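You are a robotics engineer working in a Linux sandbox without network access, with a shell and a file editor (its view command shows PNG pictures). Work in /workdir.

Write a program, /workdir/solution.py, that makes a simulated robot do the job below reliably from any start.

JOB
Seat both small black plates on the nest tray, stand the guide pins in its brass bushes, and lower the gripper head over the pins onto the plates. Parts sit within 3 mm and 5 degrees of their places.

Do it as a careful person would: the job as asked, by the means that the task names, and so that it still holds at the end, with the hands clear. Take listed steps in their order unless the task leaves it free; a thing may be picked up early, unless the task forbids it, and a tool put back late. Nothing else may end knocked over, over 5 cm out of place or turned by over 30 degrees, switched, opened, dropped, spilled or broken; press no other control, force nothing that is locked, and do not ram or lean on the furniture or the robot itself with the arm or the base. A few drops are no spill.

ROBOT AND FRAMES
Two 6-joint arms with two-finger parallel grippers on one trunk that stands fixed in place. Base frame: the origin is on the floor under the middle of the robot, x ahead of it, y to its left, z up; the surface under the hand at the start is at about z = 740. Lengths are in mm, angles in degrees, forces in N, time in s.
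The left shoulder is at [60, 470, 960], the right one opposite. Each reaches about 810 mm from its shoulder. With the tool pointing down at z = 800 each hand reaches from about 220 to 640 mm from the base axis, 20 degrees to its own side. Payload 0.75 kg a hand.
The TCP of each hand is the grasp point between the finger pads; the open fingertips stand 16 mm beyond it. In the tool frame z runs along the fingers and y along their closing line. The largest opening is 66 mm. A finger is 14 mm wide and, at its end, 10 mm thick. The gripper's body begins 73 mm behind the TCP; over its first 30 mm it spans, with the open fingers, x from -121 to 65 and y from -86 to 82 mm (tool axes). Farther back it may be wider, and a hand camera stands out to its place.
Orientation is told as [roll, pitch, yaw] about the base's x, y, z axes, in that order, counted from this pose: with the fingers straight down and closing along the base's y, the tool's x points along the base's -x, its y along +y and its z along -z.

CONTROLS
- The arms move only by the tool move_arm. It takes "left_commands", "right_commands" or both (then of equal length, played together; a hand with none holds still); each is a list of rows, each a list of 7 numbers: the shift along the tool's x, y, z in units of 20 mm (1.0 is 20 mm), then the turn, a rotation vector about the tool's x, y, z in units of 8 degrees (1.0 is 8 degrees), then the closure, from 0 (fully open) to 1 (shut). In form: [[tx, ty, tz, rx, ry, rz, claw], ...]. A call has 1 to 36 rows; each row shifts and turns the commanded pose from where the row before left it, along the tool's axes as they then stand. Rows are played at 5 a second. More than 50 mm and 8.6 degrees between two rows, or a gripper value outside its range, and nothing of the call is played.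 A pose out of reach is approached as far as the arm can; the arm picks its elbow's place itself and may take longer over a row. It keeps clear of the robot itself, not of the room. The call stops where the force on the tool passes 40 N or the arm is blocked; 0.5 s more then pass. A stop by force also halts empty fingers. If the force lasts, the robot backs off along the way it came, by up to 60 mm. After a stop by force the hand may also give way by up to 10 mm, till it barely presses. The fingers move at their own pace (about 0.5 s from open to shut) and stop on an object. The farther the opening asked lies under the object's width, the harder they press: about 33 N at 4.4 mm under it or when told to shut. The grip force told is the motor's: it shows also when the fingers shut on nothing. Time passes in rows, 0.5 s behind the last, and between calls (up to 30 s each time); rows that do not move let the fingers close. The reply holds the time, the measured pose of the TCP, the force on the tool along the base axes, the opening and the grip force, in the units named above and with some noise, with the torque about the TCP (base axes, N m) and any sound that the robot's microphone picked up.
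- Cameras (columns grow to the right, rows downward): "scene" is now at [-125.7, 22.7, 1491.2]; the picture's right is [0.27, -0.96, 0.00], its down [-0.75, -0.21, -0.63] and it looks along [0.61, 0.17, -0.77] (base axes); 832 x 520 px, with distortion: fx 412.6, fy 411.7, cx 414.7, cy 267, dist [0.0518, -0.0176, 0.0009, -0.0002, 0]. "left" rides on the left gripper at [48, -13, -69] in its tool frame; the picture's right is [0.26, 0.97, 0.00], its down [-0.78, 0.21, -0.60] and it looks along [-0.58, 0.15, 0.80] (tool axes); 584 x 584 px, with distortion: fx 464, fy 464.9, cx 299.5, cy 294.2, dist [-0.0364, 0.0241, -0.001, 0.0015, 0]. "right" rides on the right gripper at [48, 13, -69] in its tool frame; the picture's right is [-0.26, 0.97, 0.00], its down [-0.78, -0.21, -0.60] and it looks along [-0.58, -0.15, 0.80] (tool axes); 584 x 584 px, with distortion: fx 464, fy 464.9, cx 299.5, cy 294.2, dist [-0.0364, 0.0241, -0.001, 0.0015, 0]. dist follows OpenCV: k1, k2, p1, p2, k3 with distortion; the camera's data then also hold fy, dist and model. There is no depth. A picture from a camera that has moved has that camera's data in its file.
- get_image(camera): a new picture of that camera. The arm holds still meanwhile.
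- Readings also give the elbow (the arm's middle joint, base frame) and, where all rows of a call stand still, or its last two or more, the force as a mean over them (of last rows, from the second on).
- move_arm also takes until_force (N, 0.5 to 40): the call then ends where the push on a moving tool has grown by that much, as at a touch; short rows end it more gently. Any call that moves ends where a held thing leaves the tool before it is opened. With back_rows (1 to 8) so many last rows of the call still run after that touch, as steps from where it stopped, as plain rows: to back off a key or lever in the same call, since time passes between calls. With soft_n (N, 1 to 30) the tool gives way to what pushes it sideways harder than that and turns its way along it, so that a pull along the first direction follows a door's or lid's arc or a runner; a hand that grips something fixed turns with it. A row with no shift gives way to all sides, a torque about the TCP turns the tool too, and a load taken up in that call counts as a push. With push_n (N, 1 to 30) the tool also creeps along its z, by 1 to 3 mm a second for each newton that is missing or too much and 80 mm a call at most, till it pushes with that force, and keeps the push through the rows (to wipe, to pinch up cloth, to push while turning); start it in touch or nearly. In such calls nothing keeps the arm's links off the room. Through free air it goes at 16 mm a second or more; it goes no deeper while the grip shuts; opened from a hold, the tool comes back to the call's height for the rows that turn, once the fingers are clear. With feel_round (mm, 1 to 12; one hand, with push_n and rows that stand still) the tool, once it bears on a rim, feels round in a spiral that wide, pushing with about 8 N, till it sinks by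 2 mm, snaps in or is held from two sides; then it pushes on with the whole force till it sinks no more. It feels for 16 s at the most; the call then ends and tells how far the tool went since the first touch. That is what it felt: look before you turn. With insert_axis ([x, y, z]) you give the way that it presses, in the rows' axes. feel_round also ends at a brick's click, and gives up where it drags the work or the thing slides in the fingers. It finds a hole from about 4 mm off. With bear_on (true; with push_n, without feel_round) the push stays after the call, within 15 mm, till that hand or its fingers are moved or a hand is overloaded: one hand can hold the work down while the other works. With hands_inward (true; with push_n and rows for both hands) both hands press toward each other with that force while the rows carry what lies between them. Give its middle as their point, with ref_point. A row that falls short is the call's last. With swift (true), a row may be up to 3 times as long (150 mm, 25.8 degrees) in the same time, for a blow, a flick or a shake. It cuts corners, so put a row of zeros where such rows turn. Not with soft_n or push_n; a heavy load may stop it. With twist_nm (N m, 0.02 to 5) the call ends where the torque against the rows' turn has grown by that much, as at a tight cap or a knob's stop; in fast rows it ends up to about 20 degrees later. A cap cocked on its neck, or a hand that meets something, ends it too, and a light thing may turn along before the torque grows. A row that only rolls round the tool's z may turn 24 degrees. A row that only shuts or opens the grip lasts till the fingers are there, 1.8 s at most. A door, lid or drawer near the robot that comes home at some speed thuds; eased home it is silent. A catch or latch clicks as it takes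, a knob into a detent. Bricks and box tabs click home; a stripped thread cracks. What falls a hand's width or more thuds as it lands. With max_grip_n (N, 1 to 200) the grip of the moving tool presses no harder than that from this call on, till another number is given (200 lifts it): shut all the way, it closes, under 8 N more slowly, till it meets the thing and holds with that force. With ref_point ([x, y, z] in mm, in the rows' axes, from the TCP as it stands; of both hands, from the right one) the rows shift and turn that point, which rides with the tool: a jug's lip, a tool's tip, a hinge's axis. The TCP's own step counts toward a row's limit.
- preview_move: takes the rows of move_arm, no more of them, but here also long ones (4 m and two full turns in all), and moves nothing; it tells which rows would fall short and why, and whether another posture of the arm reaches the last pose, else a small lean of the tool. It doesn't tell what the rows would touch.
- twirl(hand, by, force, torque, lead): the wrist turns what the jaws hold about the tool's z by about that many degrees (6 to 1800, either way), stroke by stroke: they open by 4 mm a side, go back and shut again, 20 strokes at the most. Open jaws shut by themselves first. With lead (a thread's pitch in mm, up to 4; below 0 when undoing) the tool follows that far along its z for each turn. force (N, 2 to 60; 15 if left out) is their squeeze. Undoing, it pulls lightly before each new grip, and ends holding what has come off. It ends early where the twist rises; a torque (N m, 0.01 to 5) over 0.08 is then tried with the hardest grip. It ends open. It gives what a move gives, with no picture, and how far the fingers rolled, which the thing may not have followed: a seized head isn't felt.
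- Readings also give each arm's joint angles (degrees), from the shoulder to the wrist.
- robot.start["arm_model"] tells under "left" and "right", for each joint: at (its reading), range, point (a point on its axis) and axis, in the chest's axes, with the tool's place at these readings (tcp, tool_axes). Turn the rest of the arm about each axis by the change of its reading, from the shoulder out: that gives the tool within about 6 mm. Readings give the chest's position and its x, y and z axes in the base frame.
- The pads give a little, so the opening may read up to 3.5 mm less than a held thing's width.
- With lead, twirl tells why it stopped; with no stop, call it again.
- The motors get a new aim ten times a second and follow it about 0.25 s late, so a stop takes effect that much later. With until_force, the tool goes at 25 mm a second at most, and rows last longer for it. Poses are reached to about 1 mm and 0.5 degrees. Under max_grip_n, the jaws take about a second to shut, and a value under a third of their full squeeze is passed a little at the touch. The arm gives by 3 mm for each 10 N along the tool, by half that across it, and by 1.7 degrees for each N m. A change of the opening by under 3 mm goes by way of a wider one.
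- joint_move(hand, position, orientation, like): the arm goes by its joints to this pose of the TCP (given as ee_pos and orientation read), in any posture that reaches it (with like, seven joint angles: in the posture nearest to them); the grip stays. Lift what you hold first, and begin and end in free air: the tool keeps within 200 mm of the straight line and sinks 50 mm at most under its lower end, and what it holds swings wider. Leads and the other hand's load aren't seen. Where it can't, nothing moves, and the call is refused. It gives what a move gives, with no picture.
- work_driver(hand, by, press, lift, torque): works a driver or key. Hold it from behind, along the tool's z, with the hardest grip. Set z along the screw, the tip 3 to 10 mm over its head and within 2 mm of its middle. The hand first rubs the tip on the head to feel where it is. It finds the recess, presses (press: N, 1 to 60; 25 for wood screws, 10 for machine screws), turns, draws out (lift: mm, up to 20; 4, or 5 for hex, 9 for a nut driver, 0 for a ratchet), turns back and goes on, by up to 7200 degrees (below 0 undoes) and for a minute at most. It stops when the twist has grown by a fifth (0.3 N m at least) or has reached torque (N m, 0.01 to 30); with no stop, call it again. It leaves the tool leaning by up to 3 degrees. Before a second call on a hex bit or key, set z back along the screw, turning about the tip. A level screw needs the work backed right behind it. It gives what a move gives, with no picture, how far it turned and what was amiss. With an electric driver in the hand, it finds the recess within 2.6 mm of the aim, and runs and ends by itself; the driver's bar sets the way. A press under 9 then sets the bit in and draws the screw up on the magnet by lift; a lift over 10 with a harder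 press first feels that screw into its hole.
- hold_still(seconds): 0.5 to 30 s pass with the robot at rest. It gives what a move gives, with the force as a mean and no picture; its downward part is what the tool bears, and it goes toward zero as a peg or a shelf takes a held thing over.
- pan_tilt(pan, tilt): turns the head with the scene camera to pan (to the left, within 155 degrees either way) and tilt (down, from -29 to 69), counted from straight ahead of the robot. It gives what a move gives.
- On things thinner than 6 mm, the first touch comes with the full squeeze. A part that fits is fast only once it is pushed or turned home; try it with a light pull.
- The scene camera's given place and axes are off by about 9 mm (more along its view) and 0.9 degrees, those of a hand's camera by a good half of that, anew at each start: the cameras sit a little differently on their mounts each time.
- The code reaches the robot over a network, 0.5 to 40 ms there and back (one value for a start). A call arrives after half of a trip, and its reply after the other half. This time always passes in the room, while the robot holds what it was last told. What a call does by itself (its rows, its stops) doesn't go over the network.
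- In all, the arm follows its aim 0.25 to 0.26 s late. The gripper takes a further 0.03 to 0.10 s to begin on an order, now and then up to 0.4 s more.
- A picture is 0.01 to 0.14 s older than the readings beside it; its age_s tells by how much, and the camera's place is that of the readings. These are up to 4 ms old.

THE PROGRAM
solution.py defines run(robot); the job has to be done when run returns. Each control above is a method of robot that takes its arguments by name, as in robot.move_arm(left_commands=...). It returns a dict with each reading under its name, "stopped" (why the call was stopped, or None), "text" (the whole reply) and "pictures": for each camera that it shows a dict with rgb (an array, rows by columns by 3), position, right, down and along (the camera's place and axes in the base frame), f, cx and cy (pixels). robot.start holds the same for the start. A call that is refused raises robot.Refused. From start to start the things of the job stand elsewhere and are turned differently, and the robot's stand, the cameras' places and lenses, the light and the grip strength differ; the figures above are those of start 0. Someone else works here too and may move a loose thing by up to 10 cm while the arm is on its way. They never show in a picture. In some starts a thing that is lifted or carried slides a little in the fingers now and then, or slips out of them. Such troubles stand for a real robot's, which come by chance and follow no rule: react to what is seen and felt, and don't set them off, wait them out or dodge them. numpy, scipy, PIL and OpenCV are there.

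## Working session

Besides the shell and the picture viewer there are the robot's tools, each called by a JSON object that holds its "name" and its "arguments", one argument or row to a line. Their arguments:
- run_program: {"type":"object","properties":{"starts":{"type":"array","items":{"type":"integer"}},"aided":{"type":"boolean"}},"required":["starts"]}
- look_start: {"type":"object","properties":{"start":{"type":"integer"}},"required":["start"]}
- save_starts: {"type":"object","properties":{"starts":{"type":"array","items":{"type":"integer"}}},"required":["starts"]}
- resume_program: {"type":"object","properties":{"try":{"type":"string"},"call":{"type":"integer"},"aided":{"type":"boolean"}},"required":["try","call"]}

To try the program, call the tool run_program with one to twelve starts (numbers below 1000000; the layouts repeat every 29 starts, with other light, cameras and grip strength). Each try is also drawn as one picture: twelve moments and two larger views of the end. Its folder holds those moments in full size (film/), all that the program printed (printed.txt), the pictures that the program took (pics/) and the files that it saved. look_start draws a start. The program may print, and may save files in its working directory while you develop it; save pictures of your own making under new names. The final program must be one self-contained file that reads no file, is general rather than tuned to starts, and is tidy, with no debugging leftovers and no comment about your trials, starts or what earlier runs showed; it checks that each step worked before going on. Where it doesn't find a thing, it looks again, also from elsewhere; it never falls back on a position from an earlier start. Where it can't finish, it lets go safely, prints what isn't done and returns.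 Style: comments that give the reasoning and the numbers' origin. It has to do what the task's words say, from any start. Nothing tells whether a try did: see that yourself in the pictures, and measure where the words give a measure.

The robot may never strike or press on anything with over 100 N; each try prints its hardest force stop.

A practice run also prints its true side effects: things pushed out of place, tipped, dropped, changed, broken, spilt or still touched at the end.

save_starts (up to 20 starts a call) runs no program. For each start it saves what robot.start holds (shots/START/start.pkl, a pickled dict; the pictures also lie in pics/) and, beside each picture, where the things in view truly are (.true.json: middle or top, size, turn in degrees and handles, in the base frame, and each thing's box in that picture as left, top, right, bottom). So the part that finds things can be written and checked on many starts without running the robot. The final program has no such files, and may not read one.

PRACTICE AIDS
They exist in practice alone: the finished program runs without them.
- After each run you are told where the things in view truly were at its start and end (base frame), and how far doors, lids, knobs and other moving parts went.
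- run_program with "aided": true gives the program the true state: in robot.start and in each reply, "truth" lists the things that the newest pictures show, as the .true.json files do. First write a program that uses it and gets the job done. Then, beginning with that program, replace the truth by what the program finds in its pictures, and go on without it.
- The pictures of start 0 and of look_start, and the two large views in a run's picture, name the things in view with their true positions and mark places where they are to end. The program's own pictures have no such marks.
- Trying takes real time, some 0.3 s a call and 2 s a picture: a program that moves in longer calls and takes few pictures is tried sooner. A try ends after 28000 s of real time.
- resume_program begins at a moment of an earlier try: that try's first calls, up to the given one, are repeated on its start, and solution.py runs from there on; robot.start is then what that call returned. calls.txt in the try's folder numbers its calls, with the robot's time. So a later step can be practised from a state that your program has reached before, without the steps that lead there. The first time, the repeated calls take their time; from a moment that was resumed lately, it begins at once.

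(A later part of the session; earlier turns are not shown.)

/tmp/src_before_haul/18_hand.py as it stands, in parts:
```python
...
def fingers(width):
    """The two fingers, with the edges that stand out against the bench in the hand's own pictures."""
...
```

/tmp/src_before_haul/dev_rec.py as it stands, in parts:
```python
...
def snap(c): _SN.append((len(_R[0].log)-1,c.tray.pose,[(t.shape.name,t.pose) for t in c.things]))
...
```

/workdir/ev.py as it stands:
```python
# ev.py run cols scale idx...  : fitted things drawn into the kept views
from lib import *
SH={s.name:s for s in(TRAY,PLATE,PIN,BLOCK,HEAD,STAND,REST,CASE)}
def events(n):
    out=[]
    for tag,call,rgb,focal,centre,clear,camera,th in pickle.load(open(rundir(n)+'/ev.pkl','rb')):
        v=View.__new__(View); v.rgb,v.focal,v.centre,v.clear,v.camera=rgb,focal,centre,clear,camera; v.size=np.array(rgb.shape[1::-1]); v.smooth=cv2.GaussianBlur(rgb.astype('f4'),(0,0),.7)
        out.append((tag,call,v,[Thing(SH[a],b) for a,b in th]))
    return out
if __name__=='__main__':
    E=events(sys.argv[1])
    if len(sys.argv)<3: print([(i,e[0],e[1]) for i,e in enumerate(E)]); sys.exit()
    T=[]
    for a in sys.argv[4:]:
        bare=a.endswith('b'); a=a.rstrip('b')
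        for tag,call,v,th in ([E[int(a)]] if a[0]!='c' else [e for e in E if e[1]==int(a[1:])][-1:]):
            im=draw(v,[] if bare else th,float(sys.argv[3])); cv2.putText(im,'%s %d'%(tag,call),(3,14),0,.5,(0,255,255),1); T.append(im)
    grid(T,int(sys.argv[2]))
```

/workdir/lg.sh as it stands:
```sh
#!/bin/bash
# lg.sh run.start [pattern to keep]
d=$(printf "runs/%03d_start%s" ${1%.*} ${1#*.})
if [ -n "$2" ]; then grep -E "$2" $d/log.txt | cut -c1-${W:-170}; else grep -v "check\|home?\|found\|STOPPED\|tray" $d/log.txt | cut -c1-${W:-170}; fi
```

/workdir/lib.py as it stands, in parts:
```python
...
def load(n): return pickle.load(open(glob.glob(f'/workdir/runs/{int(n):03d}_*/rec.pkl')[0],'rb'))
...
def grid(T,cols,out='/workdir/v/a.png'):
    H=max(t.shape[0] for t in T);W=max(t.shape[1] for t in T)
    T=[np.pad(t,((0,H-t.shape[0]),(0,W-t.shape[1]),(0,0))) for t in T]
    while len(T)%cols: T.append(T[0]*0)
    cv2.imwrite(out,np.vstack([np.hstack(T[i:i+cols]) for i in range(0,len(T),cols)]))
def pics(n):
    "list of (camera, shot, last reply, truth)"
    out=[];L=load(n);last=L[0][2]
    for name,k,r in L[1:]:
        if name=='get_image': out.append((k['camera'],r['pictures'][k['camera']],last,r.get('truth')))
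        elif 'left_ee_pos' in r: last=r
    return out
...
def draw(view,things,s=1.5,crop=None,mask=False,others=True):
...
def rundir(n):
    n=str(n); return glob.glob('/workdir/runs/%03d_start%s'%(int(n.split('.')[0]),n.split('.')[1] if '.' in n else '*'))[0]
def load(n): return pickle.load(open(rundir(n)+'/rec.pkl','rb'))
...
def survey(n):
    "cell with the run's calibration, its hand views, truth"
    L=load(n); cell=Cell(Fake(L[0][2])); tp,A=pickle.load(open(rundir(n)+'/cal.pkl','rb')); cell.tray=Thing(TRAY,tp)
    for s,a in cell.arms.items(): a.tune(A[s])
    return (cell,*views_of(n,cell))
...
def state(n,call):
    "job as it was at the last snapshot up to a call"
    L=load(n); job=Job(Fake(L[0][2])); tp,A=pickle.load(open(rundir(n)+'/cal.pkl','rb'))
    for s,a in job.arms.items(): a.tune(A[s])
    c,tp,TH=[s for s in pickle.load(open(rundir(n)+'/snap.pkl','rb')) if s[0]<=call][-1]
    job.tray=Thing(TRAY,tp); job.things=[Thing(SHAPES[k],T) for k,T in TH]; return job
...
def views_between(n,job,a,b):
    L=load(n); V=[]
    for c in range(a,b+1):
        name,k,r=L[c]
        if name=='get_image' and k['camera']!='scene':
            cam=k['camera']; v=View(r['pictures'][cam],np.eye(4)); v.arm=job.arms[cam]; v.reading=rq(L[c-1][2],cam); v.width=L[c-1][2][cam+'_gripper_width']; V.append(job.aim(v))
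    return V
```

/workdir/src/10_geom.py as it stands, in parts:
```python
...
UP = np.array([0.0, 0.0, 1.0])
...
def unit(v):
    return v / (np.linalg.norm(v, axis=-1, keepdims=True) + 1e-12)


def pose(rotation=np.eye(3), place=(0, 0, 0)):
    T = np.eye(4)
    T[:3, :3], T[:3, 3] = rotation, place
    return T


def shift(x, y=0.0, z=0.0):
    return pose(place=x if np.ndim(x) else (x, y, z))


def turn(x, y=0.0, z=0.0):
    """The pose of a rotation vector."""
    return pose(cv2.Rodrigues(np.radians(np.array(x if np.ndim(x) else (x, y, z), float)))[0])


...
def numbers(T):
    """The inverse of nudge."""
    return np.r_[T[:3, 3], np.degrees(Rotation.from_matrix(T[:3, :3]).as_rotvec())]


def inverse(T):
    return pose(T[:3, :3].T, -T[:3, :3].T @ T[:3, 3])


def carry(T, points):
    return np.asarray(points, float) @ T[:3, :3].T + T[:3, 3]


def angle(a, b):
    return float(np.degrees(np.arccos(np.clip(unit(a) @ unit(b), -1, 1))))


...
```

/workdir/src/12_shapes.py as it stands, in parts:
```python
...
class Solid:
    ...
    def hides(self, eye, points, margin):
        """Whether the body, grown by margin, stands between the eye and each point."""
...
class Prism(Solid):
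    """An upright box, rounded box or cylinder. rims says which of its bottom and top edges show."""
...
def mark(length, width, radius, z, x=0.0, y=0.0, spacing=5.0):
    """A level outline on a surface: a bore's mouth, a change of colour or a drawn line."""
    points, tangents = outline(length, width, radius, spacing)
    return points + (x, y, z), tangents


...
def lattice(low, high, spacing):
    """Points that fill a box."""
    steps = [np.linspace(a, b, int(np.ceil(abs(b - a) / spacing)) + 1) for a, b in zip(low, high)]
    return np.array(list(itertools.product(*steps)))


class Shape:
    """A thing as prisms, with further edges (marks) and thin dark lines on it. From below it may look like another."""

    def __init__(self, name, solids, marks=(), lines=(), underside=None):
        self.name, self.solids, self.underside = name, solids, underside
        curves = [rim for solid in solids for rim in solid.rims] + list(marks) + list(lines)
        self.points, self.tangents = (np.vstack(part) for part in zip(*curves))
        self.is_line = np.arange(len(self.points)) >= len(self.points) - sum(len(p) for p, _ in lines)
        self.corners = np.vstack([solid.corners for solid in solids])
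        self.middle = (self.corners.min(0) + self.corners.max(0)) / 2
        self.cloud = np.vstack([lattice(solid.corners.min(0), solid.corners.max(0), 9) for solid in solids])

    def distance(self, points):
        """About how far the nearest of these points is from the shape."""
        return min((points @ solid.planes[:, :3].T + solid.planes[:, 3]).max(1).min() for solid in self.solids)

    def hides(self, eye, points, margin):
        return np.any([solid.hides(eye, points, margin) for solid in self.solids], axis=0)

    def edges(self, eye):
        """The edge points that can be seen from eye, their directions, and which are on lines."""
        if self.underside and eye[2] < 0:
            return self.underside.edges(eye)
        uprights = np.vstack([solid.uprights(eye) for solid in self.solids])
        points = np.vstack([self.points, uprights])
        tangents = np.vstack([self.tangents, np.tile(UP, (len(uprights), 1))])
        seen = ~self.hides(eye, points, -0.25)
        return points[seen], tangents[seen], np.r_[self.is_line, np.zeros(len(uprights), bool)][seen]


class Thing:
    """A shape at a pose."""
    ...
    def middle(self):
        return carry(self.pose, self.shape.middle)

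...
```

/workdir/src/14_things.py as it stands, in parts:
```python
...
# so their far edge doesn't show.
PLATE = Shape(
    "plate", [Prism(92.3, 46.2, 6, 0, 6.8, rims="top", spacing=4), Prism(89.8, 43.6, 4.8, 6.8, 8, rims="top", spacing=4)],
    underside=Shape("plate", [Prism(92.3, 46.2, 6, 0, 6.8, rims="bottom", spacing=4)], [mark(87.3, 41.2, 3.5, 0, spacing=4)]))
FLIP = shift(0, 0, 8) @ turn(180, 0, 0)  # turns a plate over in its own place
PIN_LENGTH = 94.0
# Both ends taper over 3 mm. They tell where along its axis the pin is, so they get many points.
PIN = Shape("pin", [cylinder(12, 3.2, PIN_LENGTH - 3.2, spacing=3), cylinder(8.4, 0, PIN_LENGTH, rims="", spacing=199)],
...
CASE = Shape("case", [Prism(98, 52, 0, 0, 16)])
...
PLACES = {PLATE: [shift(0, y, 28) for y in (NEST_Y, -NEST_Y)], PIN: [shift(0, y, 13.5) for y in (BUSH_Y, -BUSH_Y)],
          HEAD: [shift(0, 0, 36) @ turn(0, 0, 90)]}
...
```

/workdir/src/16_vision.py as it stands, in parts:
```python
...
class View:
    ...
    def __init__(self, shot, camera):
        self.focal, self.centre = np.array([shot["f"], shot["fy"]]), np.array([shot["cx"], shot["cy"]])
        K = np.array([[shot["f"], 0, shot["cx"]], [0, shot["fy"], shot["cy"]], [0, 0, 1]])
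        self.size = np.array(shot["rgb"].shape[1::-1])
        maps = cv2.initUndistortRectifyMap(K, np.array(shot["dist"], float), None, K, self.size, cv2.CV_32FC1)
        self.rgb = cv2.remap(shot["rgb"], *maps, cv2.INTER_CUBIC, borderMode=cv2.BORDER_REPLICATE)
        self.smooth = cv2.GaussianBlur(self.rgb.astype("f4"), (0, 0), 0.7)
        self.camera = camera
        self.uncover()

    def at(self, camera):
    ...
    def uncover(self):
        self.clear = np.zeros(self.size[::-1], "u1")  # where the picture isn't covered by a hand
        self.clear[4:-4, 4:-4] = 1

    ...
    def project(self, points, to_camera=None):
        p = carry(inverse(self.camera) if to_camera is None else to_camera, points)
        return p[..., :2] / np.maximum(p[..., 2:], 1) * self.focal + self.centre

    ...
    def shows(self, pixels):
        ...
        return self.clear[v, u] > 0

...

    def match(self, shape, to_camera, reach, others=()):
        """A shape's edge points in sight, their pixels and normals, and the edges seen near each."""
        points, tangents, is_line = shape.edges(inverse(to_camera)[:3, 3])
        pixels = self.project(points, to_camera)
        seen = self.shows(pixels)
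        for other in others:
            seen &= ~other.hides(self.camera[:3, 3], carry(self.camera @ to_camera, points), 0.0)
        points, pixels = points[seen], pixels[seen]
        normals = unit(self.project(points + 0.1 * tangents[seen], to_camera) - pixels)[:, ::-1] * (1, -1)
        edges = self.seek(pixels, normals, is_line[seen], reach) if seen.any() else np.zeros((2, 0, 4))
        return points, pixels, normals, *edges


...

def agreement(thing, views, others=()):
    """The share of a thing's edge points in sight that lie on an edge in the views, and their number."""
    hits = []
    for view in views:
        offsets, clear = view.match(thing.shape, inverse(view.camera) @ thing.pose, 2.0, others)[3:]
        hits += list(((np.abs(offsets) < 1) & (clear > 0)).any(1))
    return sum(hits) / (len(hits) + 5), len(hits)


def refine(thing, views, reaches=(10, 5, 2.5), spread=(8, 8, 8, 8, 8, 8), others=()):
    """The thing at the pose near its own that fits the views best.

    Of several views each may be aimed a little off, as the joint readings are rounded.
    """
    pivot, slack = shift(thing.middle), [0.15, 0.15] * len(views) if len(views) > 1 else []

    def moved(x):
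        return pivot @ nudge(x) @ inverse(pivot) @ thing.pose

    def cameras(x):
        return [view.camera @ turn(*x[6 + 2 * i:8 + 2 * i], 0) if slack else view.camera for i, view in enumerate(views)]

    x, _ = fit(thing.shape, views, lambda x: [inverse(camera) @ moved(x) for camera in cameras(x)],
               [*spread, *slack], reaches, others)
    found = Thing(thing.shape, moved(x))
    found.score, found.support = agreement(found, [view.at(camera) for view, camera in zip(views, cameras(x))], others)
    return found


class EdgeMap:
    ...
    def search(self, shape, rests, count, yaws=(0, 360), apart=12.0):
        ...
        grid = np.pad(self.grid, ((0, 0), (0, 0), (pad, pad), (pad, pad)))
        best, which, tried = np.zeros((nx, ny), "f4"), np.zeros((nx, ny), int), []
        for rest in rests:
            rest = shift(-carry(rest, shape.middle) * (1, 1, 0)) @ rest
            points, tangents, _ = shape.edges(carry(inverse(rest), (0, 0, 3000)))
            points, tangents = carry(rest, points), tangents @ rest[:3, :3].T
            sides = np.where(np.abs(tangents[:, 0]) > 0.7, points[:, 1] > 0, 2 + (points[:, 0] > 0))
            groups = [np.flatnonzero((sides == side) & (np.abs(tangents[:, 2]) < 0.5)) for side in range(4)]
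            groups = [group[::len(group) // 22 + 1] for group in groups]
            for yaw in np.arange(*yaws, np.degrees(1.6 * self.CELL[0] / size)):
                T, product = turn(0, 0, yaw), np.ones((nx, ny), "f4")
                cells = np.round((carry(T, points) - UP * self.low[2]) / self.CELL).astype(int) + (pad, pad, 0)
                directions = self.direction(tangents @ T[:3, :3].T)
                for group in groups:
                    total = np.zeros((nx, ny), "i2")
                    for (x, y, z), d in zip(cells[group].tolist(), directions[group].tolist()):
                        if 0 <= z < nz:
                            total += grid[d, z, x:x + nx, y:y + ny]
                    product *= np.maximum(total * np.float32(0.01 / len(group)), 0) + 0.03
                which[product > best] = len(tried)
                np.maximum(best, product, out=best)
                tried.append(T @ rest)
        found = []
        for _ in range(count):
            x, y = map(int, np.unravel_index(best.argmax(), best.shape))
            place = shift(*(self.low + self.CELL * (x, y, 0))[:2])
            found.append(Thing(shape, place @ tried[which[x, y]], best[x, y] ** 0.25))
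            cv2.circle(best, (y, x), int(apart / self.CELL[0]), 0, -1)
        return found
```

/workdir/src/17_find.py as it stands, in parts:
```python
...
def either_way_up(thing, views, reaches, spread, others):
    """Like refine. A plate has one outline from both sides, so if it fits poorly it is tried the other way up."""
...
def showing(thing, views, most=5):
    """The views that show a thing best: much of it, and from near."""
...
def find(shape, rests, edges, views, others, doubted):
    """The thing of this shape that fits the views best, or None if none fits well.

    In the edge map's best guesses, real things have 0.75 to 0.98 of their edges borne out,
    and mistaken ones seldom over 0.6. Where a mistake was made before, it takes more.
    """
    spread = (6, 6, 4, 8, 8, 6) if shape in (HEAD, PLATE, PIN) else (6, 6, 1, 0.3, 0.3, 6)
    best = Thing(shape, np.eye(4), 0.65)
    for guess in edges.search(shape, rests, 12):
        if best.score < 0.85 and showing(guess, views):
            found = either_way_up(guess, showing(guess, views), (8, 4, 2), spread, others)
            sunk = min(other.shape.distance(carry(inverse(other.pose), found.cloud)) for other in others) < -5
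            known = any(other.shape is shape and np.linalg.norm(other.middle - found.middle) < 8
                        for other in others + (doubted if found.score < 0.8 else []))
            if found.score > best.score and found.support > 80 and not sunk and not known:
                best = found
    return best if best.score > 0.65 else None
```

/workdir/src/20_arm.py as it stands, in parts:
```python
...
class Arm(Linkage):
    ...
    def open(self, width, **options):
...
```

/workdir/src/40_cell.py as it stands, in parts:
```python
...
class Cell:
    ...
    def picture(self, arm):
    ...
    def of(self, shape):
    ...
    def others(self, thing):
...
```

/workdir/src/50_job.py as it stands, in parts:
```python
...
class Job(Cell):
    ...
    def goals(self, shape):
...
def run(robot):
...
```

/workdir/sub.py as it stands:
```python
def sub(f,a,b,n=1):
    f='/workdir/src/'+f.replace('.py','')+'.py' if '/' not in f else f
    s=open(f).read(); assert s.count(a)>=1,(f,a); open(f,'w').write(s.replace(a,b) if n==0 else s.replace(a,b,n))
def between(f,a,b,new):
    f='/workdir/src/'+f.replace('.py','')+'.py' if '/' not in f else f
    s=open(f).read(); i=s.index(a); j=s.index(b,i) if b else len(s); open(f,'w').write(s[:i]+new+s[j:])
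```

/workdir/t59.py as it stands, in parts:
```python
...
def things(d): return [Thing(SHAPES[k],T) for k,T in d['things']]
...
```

{"name": "run_program", "arguments": {
  "starts": [0,3,5],
  "aided": true
}}

```text
start 0: the program ran to its end; ended at 464 s after 196 calls; force stops 0; side effects: none; picture: runs/032_start0/film.png
truly, at the start (base frame, mm): small black plate middle [563.0, 62.0, 744.0], turned -99.0 degrees; guide pin middle [277.0, 21.0, 792.0], turned -91.0 degrees; small black plate middle [345.0, -114.0, 752.0], turned -159.0 degrees; guide pin middle [327.0, 20.0, 792.0], turned -91.0 degrees; gripper head middle [567.0, 254.0, 793.0], turned 59.0 degrees; red plug middle [392.0, 401.0, 746.0], turned -90.0 degrees; nest tray middle [315.0, 190.0, 757.0], turned -90.0 degrees; blue plug middle [324.0, 401.0, 746.0], turned -90.0 degrees; parking stand middle [556.0, 193.0, 761.0], turned -90.0 degrees; pin block middle [302.0, 21.0, 752.0], turned -91.0 degrees; case middle [301.0, -176.0, 748.0], turned -106.0 degrees; yellow plug middle [256.0, 401.0, 746.0], turned -90.0 degrees; red plug middle [426.0, 491.0, 746.0], turned -90.0 degrees; blue plug middle [358.0, 491.0, 746.0], turned -90.0 degrees; yellow plug middle [290.0, 491.0, 746.0], turned -90.0 degrees; ribbed rest middle [455.0, 65.0, 748.0], turned -90.0 degrees
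truly, at the end (base frame, mm): small black plate middle [563.0, 62.0, 744.0], turned -99.0 degrees; guide pin middle [277.0, 21.0, 792.0], turned -91.0 degrees; small black plate middle [316.0, -65.0, 744.0], turned 59.0 degrees; guide pin middle [327.0, 20.0, 792.0], turned -91.0 degrees; gripper head middle [567.0, 254.0, 793.0], turned 59.0 degrees; parking stand middle [556.0, 193.0, 761.0], turned -90.0 degrees; brown mailer middle [353.0, -465.0, 741.0], turned -90.0 degrees; brown mailer right front ear middle [280.0, -565.0, 741.0], turned to -0.0 degrees (shut 90.0, open 0.0); brown mailer right outer wall middle [353.0, -578.0, 741.0], turned to -0.0 degrees (shut 90.0, open 0.0); brown mailer front wall middle [279.0, -465.0, 741.0], turned to 0.0 degrees (shut 90.0, open 0.0); ribbed rest middle [455.0, 65.0, 748.0], turned -90.0 degrees; brown mailer right wall top middle [353.0, -610.0, 741.0], turned to -0.0 degrees (shut 90.0, open 0.0); brown mailer right back ear middle [426.0, -565.0, 741.0], turned to 0.0 degrees (shut 90.0, open 0.0); brown mailer back wall middle [428.0, -465.0, 741.0], turned to -0.0 degrees (shut 90.0, open 0.0); brown mailer right inner wall middle [353.0, -641.0, 741.0], turned to -0.0 degrees (shut 90.0, open 0.0); brown mailer left front ear middle [280.0, -365.0, 741.0], turned to -0.0 degrees (shut 90.0, open 0.0)
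truly, parts that move: brown mailer right outer wall turns from 90 (shut) to 0 (open) degrees: -0 at the start, -0 to -0 on the way, -0 at the end; brown mailer right front ear turns from 90 (shut) to 0 (open) degrees: -0 at the start, -0 to -0 on the way, -0 at the end; brown mailer front wall turns from 90 (shut) to 0 (open) degrees: 0 at the start, 0 to 0 on the way, 0 at the end; brown mailer right wall top turns from 90 (shut) to 0 (open) degrees: -0 at the start, -0 to -0 on the way, -0 at the end; brown mailer right back ear turns from 90 (shut) to 0 (open) degrees: 0 at the start, 0 to 0 on the way, 0 at the end; brown mailer back wall turns from 90 (shut) to 0 (open) degrees: -0 at the start, -0 to -0 on the way, -0 at the end; brown mailer right inner wall turns from 90 (shut) to 0 (open) degrees: -0 at the start, -0 to -0 on the way, -0 at the end; brown mailer left front ear turns from 90 (shut) to 0 (open) degrees: -0 at the start, -0 to -0 on the way, -0 at the end
Trouble: the plate is no longer where it was.
Trouble: the plate is no longer where it was.
Trouble: the plate is no longer where it was.
CRASH l * np.float32(0.01 / len(group)), 0) + 0.03
                                             ~~~~~^~~~~~~~~~~~
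ZeroDivisionError: float division by zero

calls 197 pics 47 cpu 134

start 3: the program ran to its end; ended at 451 s after 210 calls; force stops 0; side effects: none; picture: runs/032_start3/film.png
truly, at the start (base frame, mm): small black plate middle [510.0, 149.0, 752.0], turned -179.0 degrees; guide pin middle [337.0, 27.0, 792.0], turned -79.0 degrees; small black plate middle [504.0, -91.0, 752.0], turned -113.0 degrees; guide pin middle [386.0, 37.0, 792.0], turned -79.0 degrees; gripper head middle [606.0, 98.0, 793.0], turned -78.0 degrees; nest tray middle [365.0, 190.0, 757.0], turned -90.0 degrees; blue plug middle [374.0, 401.0, 746.0], turned -90.0 degrees; yellow plug middle [306.0, 401.0, 746.0], turned -90.0 degrees; pin block middle [362.0, 32.0, 752.0], turned -79.0 degrees; red plug middle [442.0, 401.0, 746.0], turned -90.0 degrees; ribbed rest middle [499.0, 54.0, 748.0], turned -88.0 degrees; yellow plug middle [340.0, 491.0, 746.0], turned -90.0 degrees; blue plug middle [408.0, 491.0, 746.0], turned -90.0 degrees; parking stand middle [598.0, 152.0, 761.0], turned -78.0 degrees; case middle [484.0, -197.0, 748.0], turned -55.0 degrees; red plug middle [476.0, 491.0, 746.0], turned -90.0 degrees
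truly, at the end (base frame, mm): small black plate middle [365.0, 222.0, 772.0], turned 90.0 degrees; guide pin middle [337.0, 27.0, 792.0], turned -79.0 degrees; small black plate middle [365.0, 158.0, 772.0], turned 90.0 degrees; guide pin middle [386.0, 37.0, 792.0], turned -79.0 degrees; gripper head middle [606.0, 98.0, 793.0], turned -78.0 degrees; yellow plug middle [340.0, 491.0, 746.0], turned -90.0 degrees; brown mailer right front ear middle [330.0, -565.0, 741.0], turned to -0.0 degrees (shut 90.0, open 0.0); brown mailer front wall middle [329.0, -465.0, 741.0], turned to 0.0 degrees (shut 90.0, open 0.0); blue plug middle [408.0, 491.0, 746.0], turned -90.0 degrees; brown mailer middle [403.0, -465.0, 741.0], turned -90.0 degrees; brown mailer right outer wall middle [403.0, -578.0, 741.0], turned to -0.0 degrees (shut 90.0, open 0.0); yellow plug middle [306.0, 401.0, 746.0], turned -90.0 degrees; brown mailer right wall top middle [403.0, -610.0, 741.0], turned to -0.0 degrees (shut 90.0, open 0.0); blue plug middle [374.0, 401.0, 746.0], turned -90.0 degrees; brown mailer right inner wall middle [403.0, -641.0, 741.0], turned to -0.0 degrees (shut 90.0, open 0.0); red plug middle [476.0, 491.0, 746.0], turned -90.0 degrees
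truly, parts that move: brown mailer left inner wall turns from 90 (shut) to 0 (open) degrees: -0 at the start, -0 to -0 on the way, -0 at the end; brown mailer right front ear turns from 90 (shut) to 0 (open) degrees: -0 at the start, -0 to -0 on the way, -0 at the end; brown mailer front wall turns from 90 (shut) to 0 (open) degrees: 0 at the start, 0 to 0 on the way, 0 at the end; brown mailer right outer wall turns from 90 (shut) to 0 (open) degrees: -0 at the start, -0 to -0 on the way, -0 at the end; brown mailer right wall top turns from 90 (shut) to 0 (open) degrees: -0 at the start, -0 to -0 on the way, -0 at the end; brown mailer right inner wall turns from 90 (shut) to 0 (open) degrees: -0 at the start, -0 to -0 on the way, -0 at the end; brown mailer right back ear turns from 90 (shut) to 0 (open) degrees: 0 at the start, 0 to 0 on the way, 0 at the end; brown mailer left front ear turns from 90 (shut) to 0 (open) degrees: -0 at the start, -0 to -0 on the way, -0 at the end
Trouble: the plate slipped out of the fingers.
Trouble: the plate is no longer where it was.
The plates are seated, the pins stand in the bushes, and the head rests on the plates.
calls 211 pics 45 cpu 126

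start 5: the program ran to its end; ended at 343 s after 169 calls; force stops 0; side effects: none; picture: runs/032_start5/film.png
truly, at the start (base frame, mm): small black plate middle [467.0, 227.0, 746.0], turned 69.0 degrees; guide pin middle [287.0, 65.0, 792.0], turned -98.0 degrees; small black plate middle [430.0, -1.0, 744.0], turned -84.0 degrees; guide pin middle [337.0, 57.0, 792.0], turned -98.0 degrees; gripper head middle [663.0, 203.0, 789.0], turned 113.0 degrees; red plug middle [392.0, 452.0, 746.0], turned -90.0 degrees; case middle [320.0, -105.0, 748.0], turned -87.0 degrees; nest tray middle [315.0, 240.0, 757.0], turned -90.0 degrees; case middle [440.0, -105.0, 748.0], turned -92.0 degrees; pin block middle [312.0, 61.0, 752.0], turned -98.0 degrees; blue plug middle [324.0, 452.0, 746.0], turned -90.0 degrees; parking stand middle [591.0, 209.0, 761.0], turned -125.0 degrees; red plug middle [426.0, 542.0, 746.0], turned -90.0 degrees; yellow plug middle [256.0, 452.0, 746.0], turned -90.0 degrees; blue plug middle [358.0, 542.0, 746.0], turned -90.0 degrees; brown mailer left inner wall middle [353.0, -239.0, 741.0], turned to -0.0 degrees (shut 90.0, open 0.0)
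truly, at the end (base frame, mm): small black plate middle [315.0, 208.0, 772.0], turned 90.0 degrees; guide pin middle [287.0, 65.0, 792.0], turned -98.0 degrees; small black plate middle [315.0, 272.0, 772.0], turned 90.0 degrees; guide pin middle [337.0, 57.0, 792.0], turned -98.0 degrees; gripper head middle [663.0, 203.0, 789.0], turned 113.0 degrees; yellow plug middle [290.0, 542.0, 746.0], turned -90.0 degrees; blue plug middle [358.0, 542.0, 746.0], turned -90.0 degrees; blue plug middle [324.0, 452.0, 746.0], turned -90.0 degrees; brown mailer right outer wall middle [353.0, -527.0, 741.0], turned to -0.0 degrees (shut 90.0, open 0.0); brown mailer right wall top middle [353.0, -560.0, 741.0], turned to -0.0 degrees (shut 90.0, open 0.0); brown mailer right front ear middle [280.0, -514.0, 741.0], turned to -0.0 degrees (shut 90.0, open 0.0); yellow plug middle [256.0, 452.0, 746.0], turned -90.0 degrees; red plug middle [392.0, 452.0, 746.0], turned -90.0 degrees; red plug middle [426.0, 542.0, 746.0], turned -90.0 degrees; brown mailer right inner wall middle [353.0, -591.0, 741.0], turned to -0.0 degrees (shut 90.0, open 0.0); brown mailer right back ear middle [426.0, -514.0, 741.0], turned to 0.0 degrees (shut 90.0, open 0.0)
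truly, parts that move: brown mailer left inner wall turns from 90 (shut) to 0 (open) degrees: -0 at the start, -0 to -0 on the way, -0 at the end; brown mailer right outer wall turns from 90 (shut) to 0 (open) degrees: -0 at the start, -0 to -0 on the way, -0 at the end; brown mailer right wall top turns from 90 (shut) to 0 (open) degrees: -0 at the start, -0 to -0 on the way, -0 at the end; brown mailer right front ear turns from 90 (shut) to 0 (open) degrees: -0 at the start, -0 to -0 on the way, -0 at the end; brown mailer right inner wall turns from 90 (shut) to 0 (open) degrees: -0 at the start, -0 to -0 on the way, -0 at the end; brown mailer right back ear turns from 90 (shut) to 0 (open) degrees: 0 at the start, 0 to 0 on the way, 0 at the end; brown mailer front wall turns from 90 (shut) to 0 (open) degrees: 0 at the start, 0 to 0 on the way, 0 at the end; brown mailer back wall turns from 90 (shut) to 0 (open) degrees: -0 at the start, -0 to -0 on the way, -0 at the end
Trouble: the fingers didn't get hold of the plate.
The plates are seated, the pins stand in the bushes, and the head rests on the plates.
calls 170 pics 40 cpu 95
```

```bash
cd /workdir; for s in 0 3 5; do echo == $s; W=150 ./lg.sh 32.$s 'EXP|MISHAP|PLAN|PUT|hover|shut|after|found plate|CRASH|File' | awk -F'[][]' '$2>60' | head -42; done
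```

```text
== 0
[72]   found plate 0.93 [567.6  60.7 742.3] [  0.3  -1.1 171.1] ([563.0, 62.0, 744.0], -99.0, 0)
[72]   found plate 0.88 [ 348.  -115.2  751. ] [ 15.1  21.6 109.3] ([345.0, -114.0, 752.0], -159.0, 22)
[77] hover plate 0.88 116 moved [0.2 1.1 0.3] ([345.0, -114.0, 752.0], -159.0, 22)
[82] hover plate 0.93 134 moved [-0.  -0.8 -0.7] ([345.0, -114.0, 752.0], -159.0, 22)
[82] shut 57.40 [ 4.7 -1.   4.3] [ 2.2 -2.7 13.2]
[84] EXP the fingers didn't get hold of the plate
[103] hover plate 0.88 112 moved [ 0.3  0.7 -0.3] ([345.0, -114.0, 752.0], -159.0, 22)
[107] hover plate 0.92 114 moved [ 0.4 -0.1 -0.1] ([345.0, -114.0, 752.0], -159.0, 22)
[108] shut 44.50 [ 2.4 -2.3  3.1] [-1.4 -0.5  0.4]
[111] PUT False 0.23 62.50 [ -32.9 -237.    45.5]
[125] after 0.23 136 [-2.2 -0.2  3.7] tilt 2.07 False ([316.0, -65.0, 744.0], 59.0, 180)
[125] EXP the plate isn't where it was put
[138]   found plate 0.75 [555.6  55.9 756. ] [  3.3   5.2 172. ] ([563.0, 62.0, 744.0], -99.0, 0)
[138] EXP flipped [np.float64(1.0), np.float64(1.0)]
[138] PLAN plate 0 1.20 ('left', 46, 22, 62)
[144] hover plate 0.40 121 moved [-4.7  6.3  1.8] ([563.0, 62.0, 744.0], -99.0, 0)
[144] MISHAP the plate is no longer where it was
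[157]   found plate 0.68 [ 444.9 -142.9  763.4] [-0.7  1.4 88.6] ([316.0, -65.0, 744.0], 59.0, 180)
[157] PLAN plate 0 8.17 ('right', 46, 23, 62)
[163] hover plate 0.44 126 moved [-2.  -1.8  1. ] ([316.0, -65.0, 744.0], 59.0, 180)
[163] MISHAP the plate is no longer where it was
[176]   found plate 0.80 [561.4  49.6 758.6] [  4.5   3.9 173.1] ([563.0, 62.0, 744.0], -99.0, 0)
[176] PLAN plate 0 1.73 ('left', 46, 21, 62)
[182] hover plate 0.20 112 moved [-2.6  0.  -0.6] ([563.0, 62.0, 744.0], -99.0, 0)
[182] MISHAP the plate is no longer where it was
[196] CRASH Traceback (most recent call last):
== 3
[72]   found plate 0.92 [510.8 145.  751.1] [-10.9   2.8  90.3] ([510.0, 149.0, 752.0], -179.0, 10)
[72]   found plate 0.90 [502.6 -95.8 751.2] [-14.1   2.5 156.2] ([504.0, -91.0, 752.0], -113.0, 10)
[72] EXP flipped [np.float64(0.98), np.float64(0.98)]
[72] PLAN plate 1 4.62 ('left', 46, 44, 62)
[78] hover plate 0.96 137 moved [1.  0.4 0.5] ([504.0, -91.0, 752.0], -113.0, 10)
[84] hover plate 0.93 132 moved [-0.3  0.6 -1.1] ([504.0, -91.0, 752.0], -113.0, 10)
[85] shut 45.20 [ 0.  -0.7 -0.4] [-3.8  5.5  1.7]
[88] MISHAP the plate slipped out of the fingers
[101]   found plate 0.84 [367.4 155.  771.2] [ 0.1  0.1 -0.5] ([510.0, 149.0, 752.0], -179.0, 10)
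[101] PLAN plate 0 0.28 ('left', 46, 0, 62)
[106] hover plate 0.68 120 moved [-1.5 -2.  -3.9] ([510.0, 149.0, 752.0], -179.0, 10)
[106] MISHAP the plate is no longer where it was
[119]   found plate 0.95 [505.2 -94.6 750.9] [-14.4   2.9 155.9] ([505.0, -90.0, 752.0], -113.0, 10)
[119] PLAN plate 1 7.40 ('left', 46, 45, 62)
[124] hover plate 0.95 137 moved [-1.4  0.   0.3] ([505.0, -90.0, 752.0], -113.0, 10)
[132] hover plate 0.94 132 moved [-0.1  0.9 -1.3] ([505.0, -90.0, 752.0], -113.0, 10)
[133] shut 45.30 [-0.1  1.  -1.9] [-0.3  3.   0.4]
[137] PUT True 0.06 63.30 [ -0.3 -32.   32. ]
[170] after 0.89 136 [-0.5 -0.  -0.3] tilt 0.21 True ([365.0, 158.0, 772.0], 90.0, 0)
[170] PLAN plate 0 0.50 ('left', 46, 10, 62)
[177] hover plate 0.90 123 moved [-0.3  0.6 -0.4] ([510.0, 149.0, 752.0], -179.0, 10)
[183] hover plate 0.90 142 moved [-0.4  0.3 -0.8] ([510.0, 149.0, 752.0], -179.0, 10)
[184] shut 45.40 [ 2.7 -2.8  2.5] [-0.3 -0.1  4.4]
[187] PUT True 0.50 59.40 [ 0.3 32.  32. ]
[197] after 0.88 128 [ 0.2 -0.  -0.1] tilt 0.26 True ([365.0, 222.0, 772.0], 90.0, 0)
== 5
[70]   found plate 0.90 [470.6 221.1 744.7] [ -5.1   1.1 -22. ] ([467.0, 227.0, 746.0], 69.0, 5)
[70]   found plate 0.88 [431.5  -7.2 742.7] [0.1 0.3 4.9] ([430.0, -1.0, 744.0], -84.0, 0)
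[70] EXP flipped [np.float64(1.0), np.float64(1.0)]
[70] PLAN plate 0 1.06 ('left', 46, 12, 62)
[76] hover plate 0.94 119 moved [ 0.4  0.8 -0.9] ([430.0, -1.0, 744.0], -84.0, 0)
[81] hover plate 0.96 121 moved [ 0.4 -0.3  0.9] ([430.0, -1.0, 744.0], -84.0, 0)
[82] shut 45.50 [-0.1 -0.  -0.4] [-5.4  7.6  1.5]
[85] PUT True 0.50 59.50 [ 0.3 32.  32. ]
[98] after 0.96 112 [ 0.   0.1 -0.2] tilt 0.12 True ([315.0, 272.0, 772.0], 90.0, 0)
[98] PLAN plate 0 1.28 ('left', 46, 5, 58)
[104] hover plate 0.85 107 moved [ 0.9  0.1 -0.2] ([467.0, 227.0, 746.0], 69.0, 5)
[109] hover plate 0.87 116 moved [-0.2  0.2 -0.4] ([467.0, 227.0, 746.0], 69.0, 5)
[109] shut 58.30 [1.5 0.9 9.8] [-1.5  0.5  1.1]
[111] MISHAP the fingers didn't get hold of the plate
[124] PLAN plate 0 2.86 ('left', 46, 25, 58)
[130] hover plate 0.87 142 moved [ 0.3 -0.2 -0.4] ([467.0, 228.0, 746.0], 69.0, 5)
[135] hover plate 0.91 143 moved [0.2 0.4 0.1] ([467.0, 228.0, 746.0], 69.0, 5)
[136] shut 45.40 [-0.1 -1.2  1.1] [ 2.2 -1.6  4.8]
[139] PUT True 0.00 63.40 [ -0.3 -32.   32. ]
[156] after 0.96 144 [-0.   0.1  0. ] tilt 0.13 True ([315.0, 208.0, 772.0], 90.0, 0)
```

```bash
cd /workdir; cat > t70.py <<'E'
from ev import *
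job=state('32.0',138); V=views_between('32.0',job,126,138); print(len(V),[(t.shape.name,t.middle.round()) for t in job.things])
job.things=job.things[:-1]
t=Thing(PLATE,shift(319,-66,744)@turn(0,0,59+90)@shift(-PLATE.middle)@FLIP)
for y in (59+90,-59+90):
  t=Thing(PLATE,shift(319,-66,744)@turn(0,0,y)@shift(-PLATE.middle)@FLIP); r=refine(t,showing(t,V),(8,4,2),(6,6,4,8,8,6),job.others(None)); print(r.score,r.support,r.middle,numbers(r.pose@FLIP)[3:])
  if y>100: R=r
grid([draw(v,[R],1,mask=True) for v in V],3)
E
python t70.py
```

```text
3 [('head', array([571., 253., 793.])), ('plate', array([568.,  61., 744.])), ('case', array([ 444., -156.,  748.])), ('case', array([ 305., -177.,  748.])), ('pin block', array([306.,  20., 753.])), ('rest', array([460.,  64., 748.])), ('stand', array([561., 193., 761.])), ('pin', array([281.,  21., 792.])), ('pin', array([331.,  19., 792.])), ('plate', array([556.,  56., 756.]))]
0.6741573033707865 440 [318.79 -68.78 749.26] [ -5.02   1.38 147.98]
0.10786516853932585 440 [317.16 -66.98 741.34] [-1.48  2.46 27.85]
```

View /workdir/v/a.png

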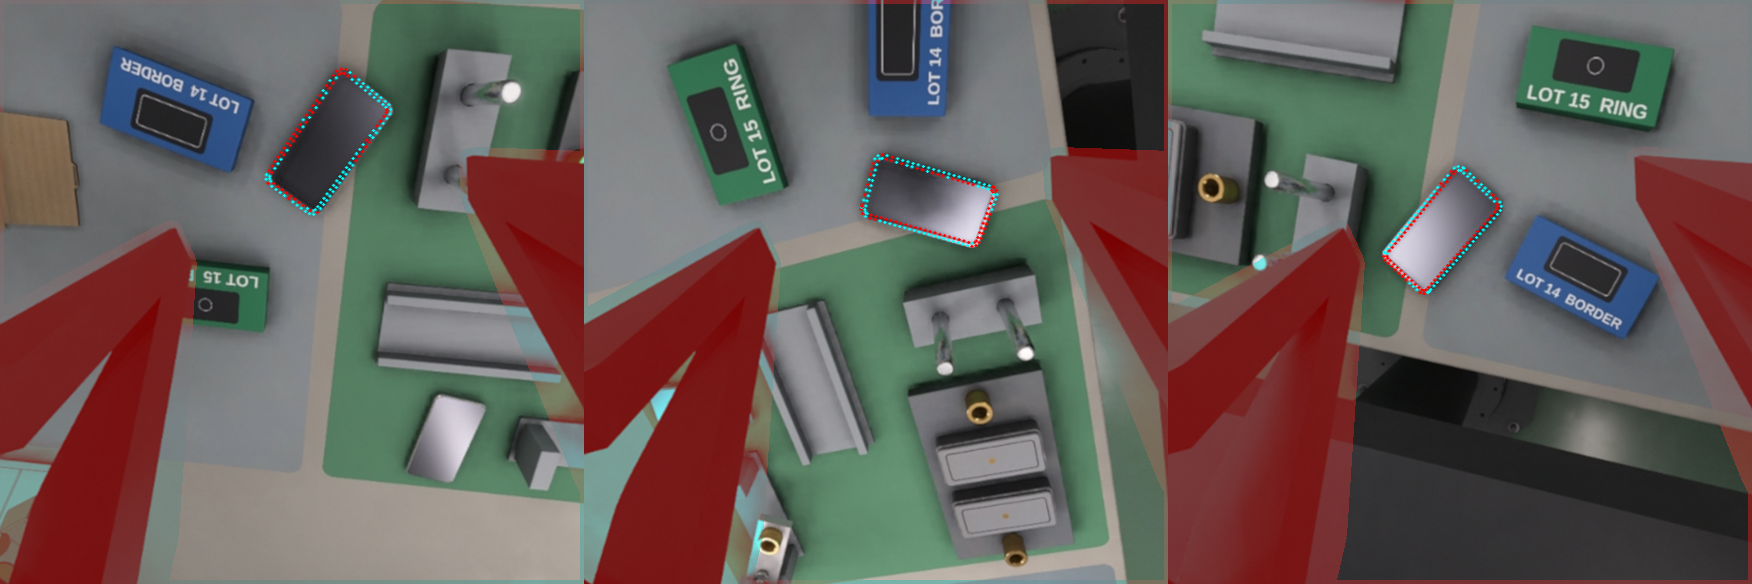

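```bash
cd /workdir; cat > t71.py <<'E'
from ev import *
import itertools
face=lattice((-40,-17,8),(40,17,8),2)
def busy(t,V,ths=(3,5,8)):
    G=[]
    for v in V:
        if not hasattr(v,'g'):
            g=v.smooth.mean(2); v.g=np.abs(cv2.Laplacian(cv2.GaussianBlur(g,(0,0),.7),cv2.CV_32F))
        u=v.project(carry(t.pose,face)); ok=v.shows(u); u=u[ok].round().astype(int); G+=list(v.g[u[:,1],u[:,0]])
    G=np.array(G); return [np.mean(G>k) for k in ths]+[np.percentile(G,90)]
R={'real':[],'nest':[],'case':[]}
for d in sorted(glob.glob('runs/02[6-8]_*/snap.pkl')):
    n='%d.%s'%(int(d[5:8]),d.split('start')[1].split('/')[0])
    c0=pickle.load(open(d,'rb'))[0][0]; job=state(n,c0); V=views_between(n,job,5,c0)
    for k,TH in (('real',job.of(PLATE)),('nest',[Thing(PLATE,g) for g in job.goals(PLATE)]),('case',[Thing(PLATE,c.pose@shift(0,0,16)) for c in job.of(CASE)])):
        for t in TH:
            W=[v for v in showing(t,V,9) if np.linalg.norm(v.camera[:3,3]-t.middle)>280]
            if len(W)>1: R[k].append(busy(t,W[:3]))
for k in R: print(k,len(R[k])); print(np.percentile(R[k],[0,10,50,90,100],axis=0).round(3))
E
python t71.py
```

```text
real 36
[[0.   0.   0.   0.41]
 [0.   0.   0.   0.42]
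 [0.   0.   0.   0.47]
 [0.01 0.01 0.01 0.65]
 [0.15 0.12 0.08 6.05]]
nest 36
[[ 0.27  0.18  0.07  6.89]
 [ 0.3   0.21  0.1   7.76]
 [ 0.34  0.26  0.16 10.61]
 [ 0.38  0.31  0.22 14.51]
 [ 0.39  0.32  0.24 16.23]]
case 36
[[ 0.29  0.19  0.1   8.05]
 [ 0.32  0.23  0.13 10.15]
 [ 0.41  0.32  0.21 12.98]
 [ 0.5   0.41  0.29 17.49]
 [ 0.51  0.47  0.39 24.41]]
```

```bash
cd /workdir; cat > /tmp/e.py <<'E'
from sub import *
between('12_shapes','class Shape:','        curves = ','''class Shape:
    """A thing as prisms, with further edges (marks), thin dark lines and blank points on it.

    From below it may look like another shape.
    """

    def __init__(self, name, solids, marks=(), lines=(), blank=np.zeros((0, 3)), underside=None):
        self.name, self.solids, self.blank, self.underside = name, solids, blank, underside
''')
sub('12_shapes','''        if self.underside and eye[2] < 0:
            return self.underside.edges(eye)
''','')
sub('12_shapes','''    def edges(self, eye):
''','''    def facing(self, eye):
        return self.underside if self.underside and eye[2] < 0 else self

    def edges(self, eye):
''')
between('14_things','PLATE = Shape(','FLIP = ','''PLATE = Shape(
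    "plate", [Prism(92.3, 46.2, 6, 0, 6.8, rims="top", spacing=4), Prism(89.8, 43.6, 4.8, 6.8, 8, rims="top", spacing=4)],
    blank=lattice((-40, -17, 8), (40, 17, 8), 3),
    underside=Shape("plate", [Prism(92.3, 46.2, 6, 0, 6.8, rims="bottom", spacing=3)], [mark(87.3, 41.2, 3.5, 0, spacing=9)],
                    blank=lattice((-36, -13, 3), (36, 13, 3), 3)))
''')
sub('16_vision','''        self.camera = camera
        self.uncover()
''','''        # Where there is print or an edge. What a plate mirrors is blurred, and stays under half of this.
        self.busy = np.abs(cv2.Laplacian(cv2.GaussianBlur(self.smooth.mean(2), (0, 0), 0.7), cv2.CV_32F)) > 3
        self.camera = camera
        self.uncover()
''')
between('16_vision','    def match(self','        points, pixels = points[seen]','''    def in_sight(self, points, to_camera, others):
        """The pixels of a shape's points, and which of them no hand or other thing hides."""
        pixels = self.project(points, to_camera)
        seen = self.shows(pixels)
        for other in others if seen.any() else ():
            seen &= ~other.hides(self.camera[:3, 3], carry(self.camera @ to_camera, points), 0.0)
        return pixels, seen

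    def marred(self, shape, to_camera, others):
        """For each of a shape's blank points in sight, whether it is busy in the picture."""
        pixels, seen = self.in_sight(shape.facing(inverse(to_camera)[:3, 3]).blank, to_camera, others)
        return self.busy[tuple(pixels[seen].round().astype(int).T[::-1])]

    def match(self, shape, to_camera, reach, others=()):
        """A shape's edge points in sight, their pixels and normals, and the edges seen near each."""
        eye = inverse(to_camera)[:3, 3]
        points, tangents, is_line = shape.facing(eye).edges(eye)
        pixels, seen = self.in_sight(points, to_camera, others)
''')
between('16_vision','def agreement','def refine','''def agreement(thing, views, others=()):
    """The share of a thing's edge points in sight that lie on an edge in the views, and their number.

    The share of its blank points that are busy is taken off: a nest or a case has much the outline of a plate.
    """
    hits, marred = [], []
    for view in views:
        to_camera = inverse(view.camera) @ thing.pose
        offsets, clear = view.match(thing.shape, to_camera, 2.0, others)[3:]
        hits += list(((np.abs(offsets) < 1) & (clear > 0)).any(1))
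        marred += list(view.marred(thing.shape, to_camera, others))
    return sum(hits) / (len(hits) + 5) - sum(marred) / (len(marred) + 100), len(hits)


''')
sub('16_vision','''            groups = [group[::len(group) // 22 + 1] for group in groups]
''','''            groups = [group[::len(group) // 22 + 1] for group in groups if len(group)]
''')
sub('16_vision','''                which[product > best] = len(tried)
''','''                product **= 1 / len(groups)
                which[product > best] = len(tried)
''')
sub('16_vision','best[x, y] ** 0.25))','best[x, y]))')
E
PYTHONPATH=. python /tmp/e.py; cat ev.py | head -20
```

```text
# ev.py run cols scale idx...  : fitted things drawn into the kept views
from lib import *
SH={s.name:s for s in(TRAY,PLATE,PIN,BLOCK,HEAD,STAND,REST,CASE)}
def events(n):
    out=[]
    for tag,call,rgb,focal,centre,clear,camera,th in pickle.load(open(rundir(n)+'/ev.pkl','rb')):
        v=View.__new__(View); v.rgb,v.focal,v.centre,v.clear,v.camera=rgb,focal,centre,clear,camera; v.size=np.array(rgb.shape[1::-1]); v.smooth=cv2.GaussianBlur(rgb.astype('f4'),(0,0),.7)
        out.append((tag,call,v,[Thing(SH[a],b) for a,b in th]))
    return out
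if __name__=='__main__':
    E=events(sys.argv[1])
    if len(sys.argv)<3: print([(i,e[0],e[1]) for i,e in enumerate(E)]); sys.exit()
    T=[]
    for a in sys.argv[4:]:
        bare=a.endswith('b'); a=a.rstrip('b')
        for tag,call,v,th in ([E[int(a)]] if a[0]!='c' else [e for e in E if e[1]==int(a[1:])][-1:]):
            im=draw(v,[] if bare else th,float(sys.argv[3])); cv2.putText(im,'%s %d'%(tag,call),(3,14),0,.5,(0,255,255),1); T.append(im)
    grid(T,int(sys.argv[2]))
```

```bash
cd /workdir; python - <<'E'
import re
for f in ('ev.py','t59.py'):
    s=open(f).read(); s=s.replace(".astype('f4'),(0,0),.7)",".astype('f4'),(0,0),.7); v.busy=np.abs(cv2.Laplacian(cv2.GaussianBlur(v.smooth.mean(2),(0,0),.7),cv2.CV_32F))>3"); open(f,'w').write(s)
E
cat > t72.py <<'E'
from ev import *
def pen(t,V,others):
    m=np.concatenate([v.marred(t.shape,inverse(v.camera)@t.pose,others) for v in V]); return m.sum()/(len(m)+100)
R=collections.defaultdict(list)
for d in sorted(glob.glob('runs/02[6-8]_*/ev.pkl')+glob.glob('runs/030_*/ev.pkl')):
    n='%d.%s'%(int(d[5:8]),d.split('start')[1].split('/')[0]); L=load(n)
    if n=='27.23': continue
    for tag,c,v,th in events(n):
        if tag in('hover','held','after') and th[0].shape is PLATE:
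            job=state(n,c); oth=[t for t in job.others(None) if np.linalg.norm(t.middle-th[0].middle)>15]
            if tag=='held': side=L[c][1]['camera']; oth=[Thing(fingers(L[c-1][2][side+'_gripper_width'])[0],np.eye(4))]
            p=pen(th[0],[v],oth); s=agreement(th[0],[v],oth)[0]
            if s+p>.7: R[tag].append((round(p,2),round(s,2),n,c))
    if 'rests on the plates' in open(rundir(n)+'/printed.txt').read():
        job=state(n,9999); V=views_between(n,job,len(L)-22,len(L)-1)[-3:]; TH=[Thing(s,g) for s in PLACES for g in job.goals(s)]
        for t in TH[:2]:
            oth=[o for o in TH if o is not t]+[job.tray]; R['end'].append((round(pen(t,V,oth),2),round(refine(t,V,(3,2),(1,1,1,.7,.7,1),oth).score,2),n,0))
for k,v in R.items(): v.sort(); print(k,len(v),np.percentile([x[0] for x in v],[50,90,100]),[(float(a),float(b),c,d) for a,b,c,d in v[-5:]],'min score',min(x[1] for x in v))
E
python t72.py
```

```text
hover 124 [0.   0.   0.05] [(0.0, 0.96, '28.27', 121), (0.0, 0.96, '30.18', 172), (0.01, 0.85, '26.17', 81), (0.01, 0.85, '30.18', 110), (0.05, 0.8, '26.15', 113)] min score 0.73
held 127 [0.   0.   0.03] [(0.0, 0.93, '27.20', 120), (0.0, 0.93, '28.25', 95), (0.0, 0.94, '28.26', 127), (0.03, 0.82, '26.15', 118), (0.03, 0.83, '26.15', 123)] min score 0.76
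after 55 [0. 0. 0.] [(0.0, 0.94, '30.13', 104), (0.0, 0.95, '26.13', 150), (0.0, 0.95, '26.7', 239), (0.0, 0.95, '28.26', 107), (0.0, 0.95, '30.18', 165)] min score 0.8
end 34 [0.1  0.12 0.15] [(0.12, 0.83, '28.26', 0), (0.12, 0.83, '28.27', 0), (0.13, 0.79, '27.4', 0), (0.13, 0.8, '27.20', 0), (0.15, 0.61, '28.10', 0)] min score 0.58
```

```bash
cd /workdir; cat > /tmp/e.py <<'E'
from sub import *
sub('16_vision','''    The share of its blank points that are busy is taken off: a nest or a case has much the outline of a plate.
''','''    A nest or a case has much the outline of a plate, but over 0.27 of its face is busy. Of a plate's
    it is none, or up to 0.15 under the head. What is beyond that counts against the share.
''')
sub('16_vision','- sum(marred) / (len(marred) + 100), len(hits)','- 2 * max(sum(marred) / (len(marred) + 100) - 0.15, 0), len(hits)')
between('17_find','''        if best.score < 0.85 and showing''','''            if found.score > best.score''','''        near = showing(guess, views)
        if best.score < 0.85 and near:
            found = either_way_up(guess, near, (8, 4, 2), spread, others)
            sunk = min(other.shape.distance(carry(inverse(other.pose), found.cloud)) for other in others) < -5
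            sights = unit(found.middle - [view.camera[:3, 3] for view in near])  # along these it can't be told from another
            known = any(other.shape is shape and np.linalg.norm(np.cross(sights, other.middle - found.middle), axis=1).max() < 8
                        for other in others + (doubted if found.score < 0.8 else []))
''')
E
PYTHONPATH=. python /tmp/e.py; cat > t73.py <<'E'
# replay a look round: t73.py run.start call [shape]  (call = last picture); loose things of the shape near the spot are forgotten first
from ev import *
import lib,time
def replay(n,c,shape=PLATE,k=3,verbose=True):
    L=load(n); snaps=pickle.load(open(rundir(n)+'/snap.pkl','rb')); after=min([s[0] for s in snaps if s[0]>=c],default=snaps[-1][0]); job=state(n,after)
    cs=[i for i in range(c+1) if L[i][0]=='get_image'][-k:]; V=views_between(n,job,cs[0],c)
    tr={}
    for i in cs:
        for t in L[i][2].get('truth',[]):
            if shape.name in t['name'] and t['name']!='pin block': tr[tuple(t['centre'])]=t
    job.things=[t for t in job.things if t.shape is not shape]
    t0=time.time(); job.survey(V); out=[]
    for t in job.of(shape):
        m=min(tr.values(),key=lambda x:np.linalg.norm(np.array(x['centre'])-t.middle),default=None)
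        out.append('%s %.2f tilt %.0f'%(t.middle.round(),t.score,angle(t.pose[:3,2],UP))+(' (off %.0f)'%np.linalg.norm(np.array(m['centre'])-t.middle) if m else ''))
    print(n,c,'%.0fs'%(time.time()-t0),'|',' | '.join(out),'| truth',[(list(map(int,t['centre'])),t['tilt']) for t in tr.values()])
    return job,V
if __name__=='__main__':
    for a in sys.argv[1:]:
        n,c,*s=a.split(':'); replay(n,int(c),SH[s[0]] if s else PLATE)
E
python t73.py 32.0:138 32.0:157 32.0:176 32.3:101 32.3:119 27.23:171 27.23:190 27.24:162 31.23:83
```

```text
32.0 138 12s | [565.  60. 745.] 0.79 tilt 1 (off 3) | [320. -67. 749.] 0.65 tilt 5 (off 6) | truth [([563, 62, 744], 0), ([316, -65, 744], 180)]
32.0 157 15s | [568.  61. 745.] 0.96 tilt 1 (off 5) | truth [([563, 62, 744], 0), ([316, -65, 744], 180)]
32.0 176 9s | [567.  60. 744.] 0.84 tilt 0 (off 5) | [457.  19. 765.] 0.72 tilt 178 (off 116) | truth [([563, 62, 744], 0), ([316, -65, 744], 180)]
32.3 101 4s | [367. 155. 771.] 0.72 tilt 0 (off 144) | [505. -94. 752.] 0.95 tilt 10 (off 4) | truth [([510, 149, 752], 10), ([505, -90, 752], 10)]
32.3 119 5s | [511. 145. 753.] 0.86 tilt 10 (off 4) | [505. -95. 752.] 0.95 tilt 11 (off 5) | truth [([510, 149, 752], 10), ([505, -90, 752], 10)]
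27.23 171 5s | [318. 212. 772.] 0.92 tilt 1 (off 5) | [422. 210. 754.] 0.83 tilt 167 (off 6) | truth [([418, 207, 756], 165), ([315, 208, 772], 0)]
27.23 190 3s | [317. 212. 773.] 0.91 tilt 0 (off 4) | [420. 212. 756.] 0.90 tilt 15 (off 5) | truth [([418, 207, 756], 165), ([315, 208, 772], 0)]
27.24 162 11s | [541.  17. 753.] 0.94 tilt 23 (off 4) | truth [([543, 13, 753], 23), ([315, 172, 772], 0)]
31.23 83 5s | [320. 212. 772.] 0.78 tilt 0 (off 4) | [480. 201. 756.] 0.82 tilt 22 (off 7) | truth [([476, 196, 754], 21), ([319, 208, 774], 2)]
```

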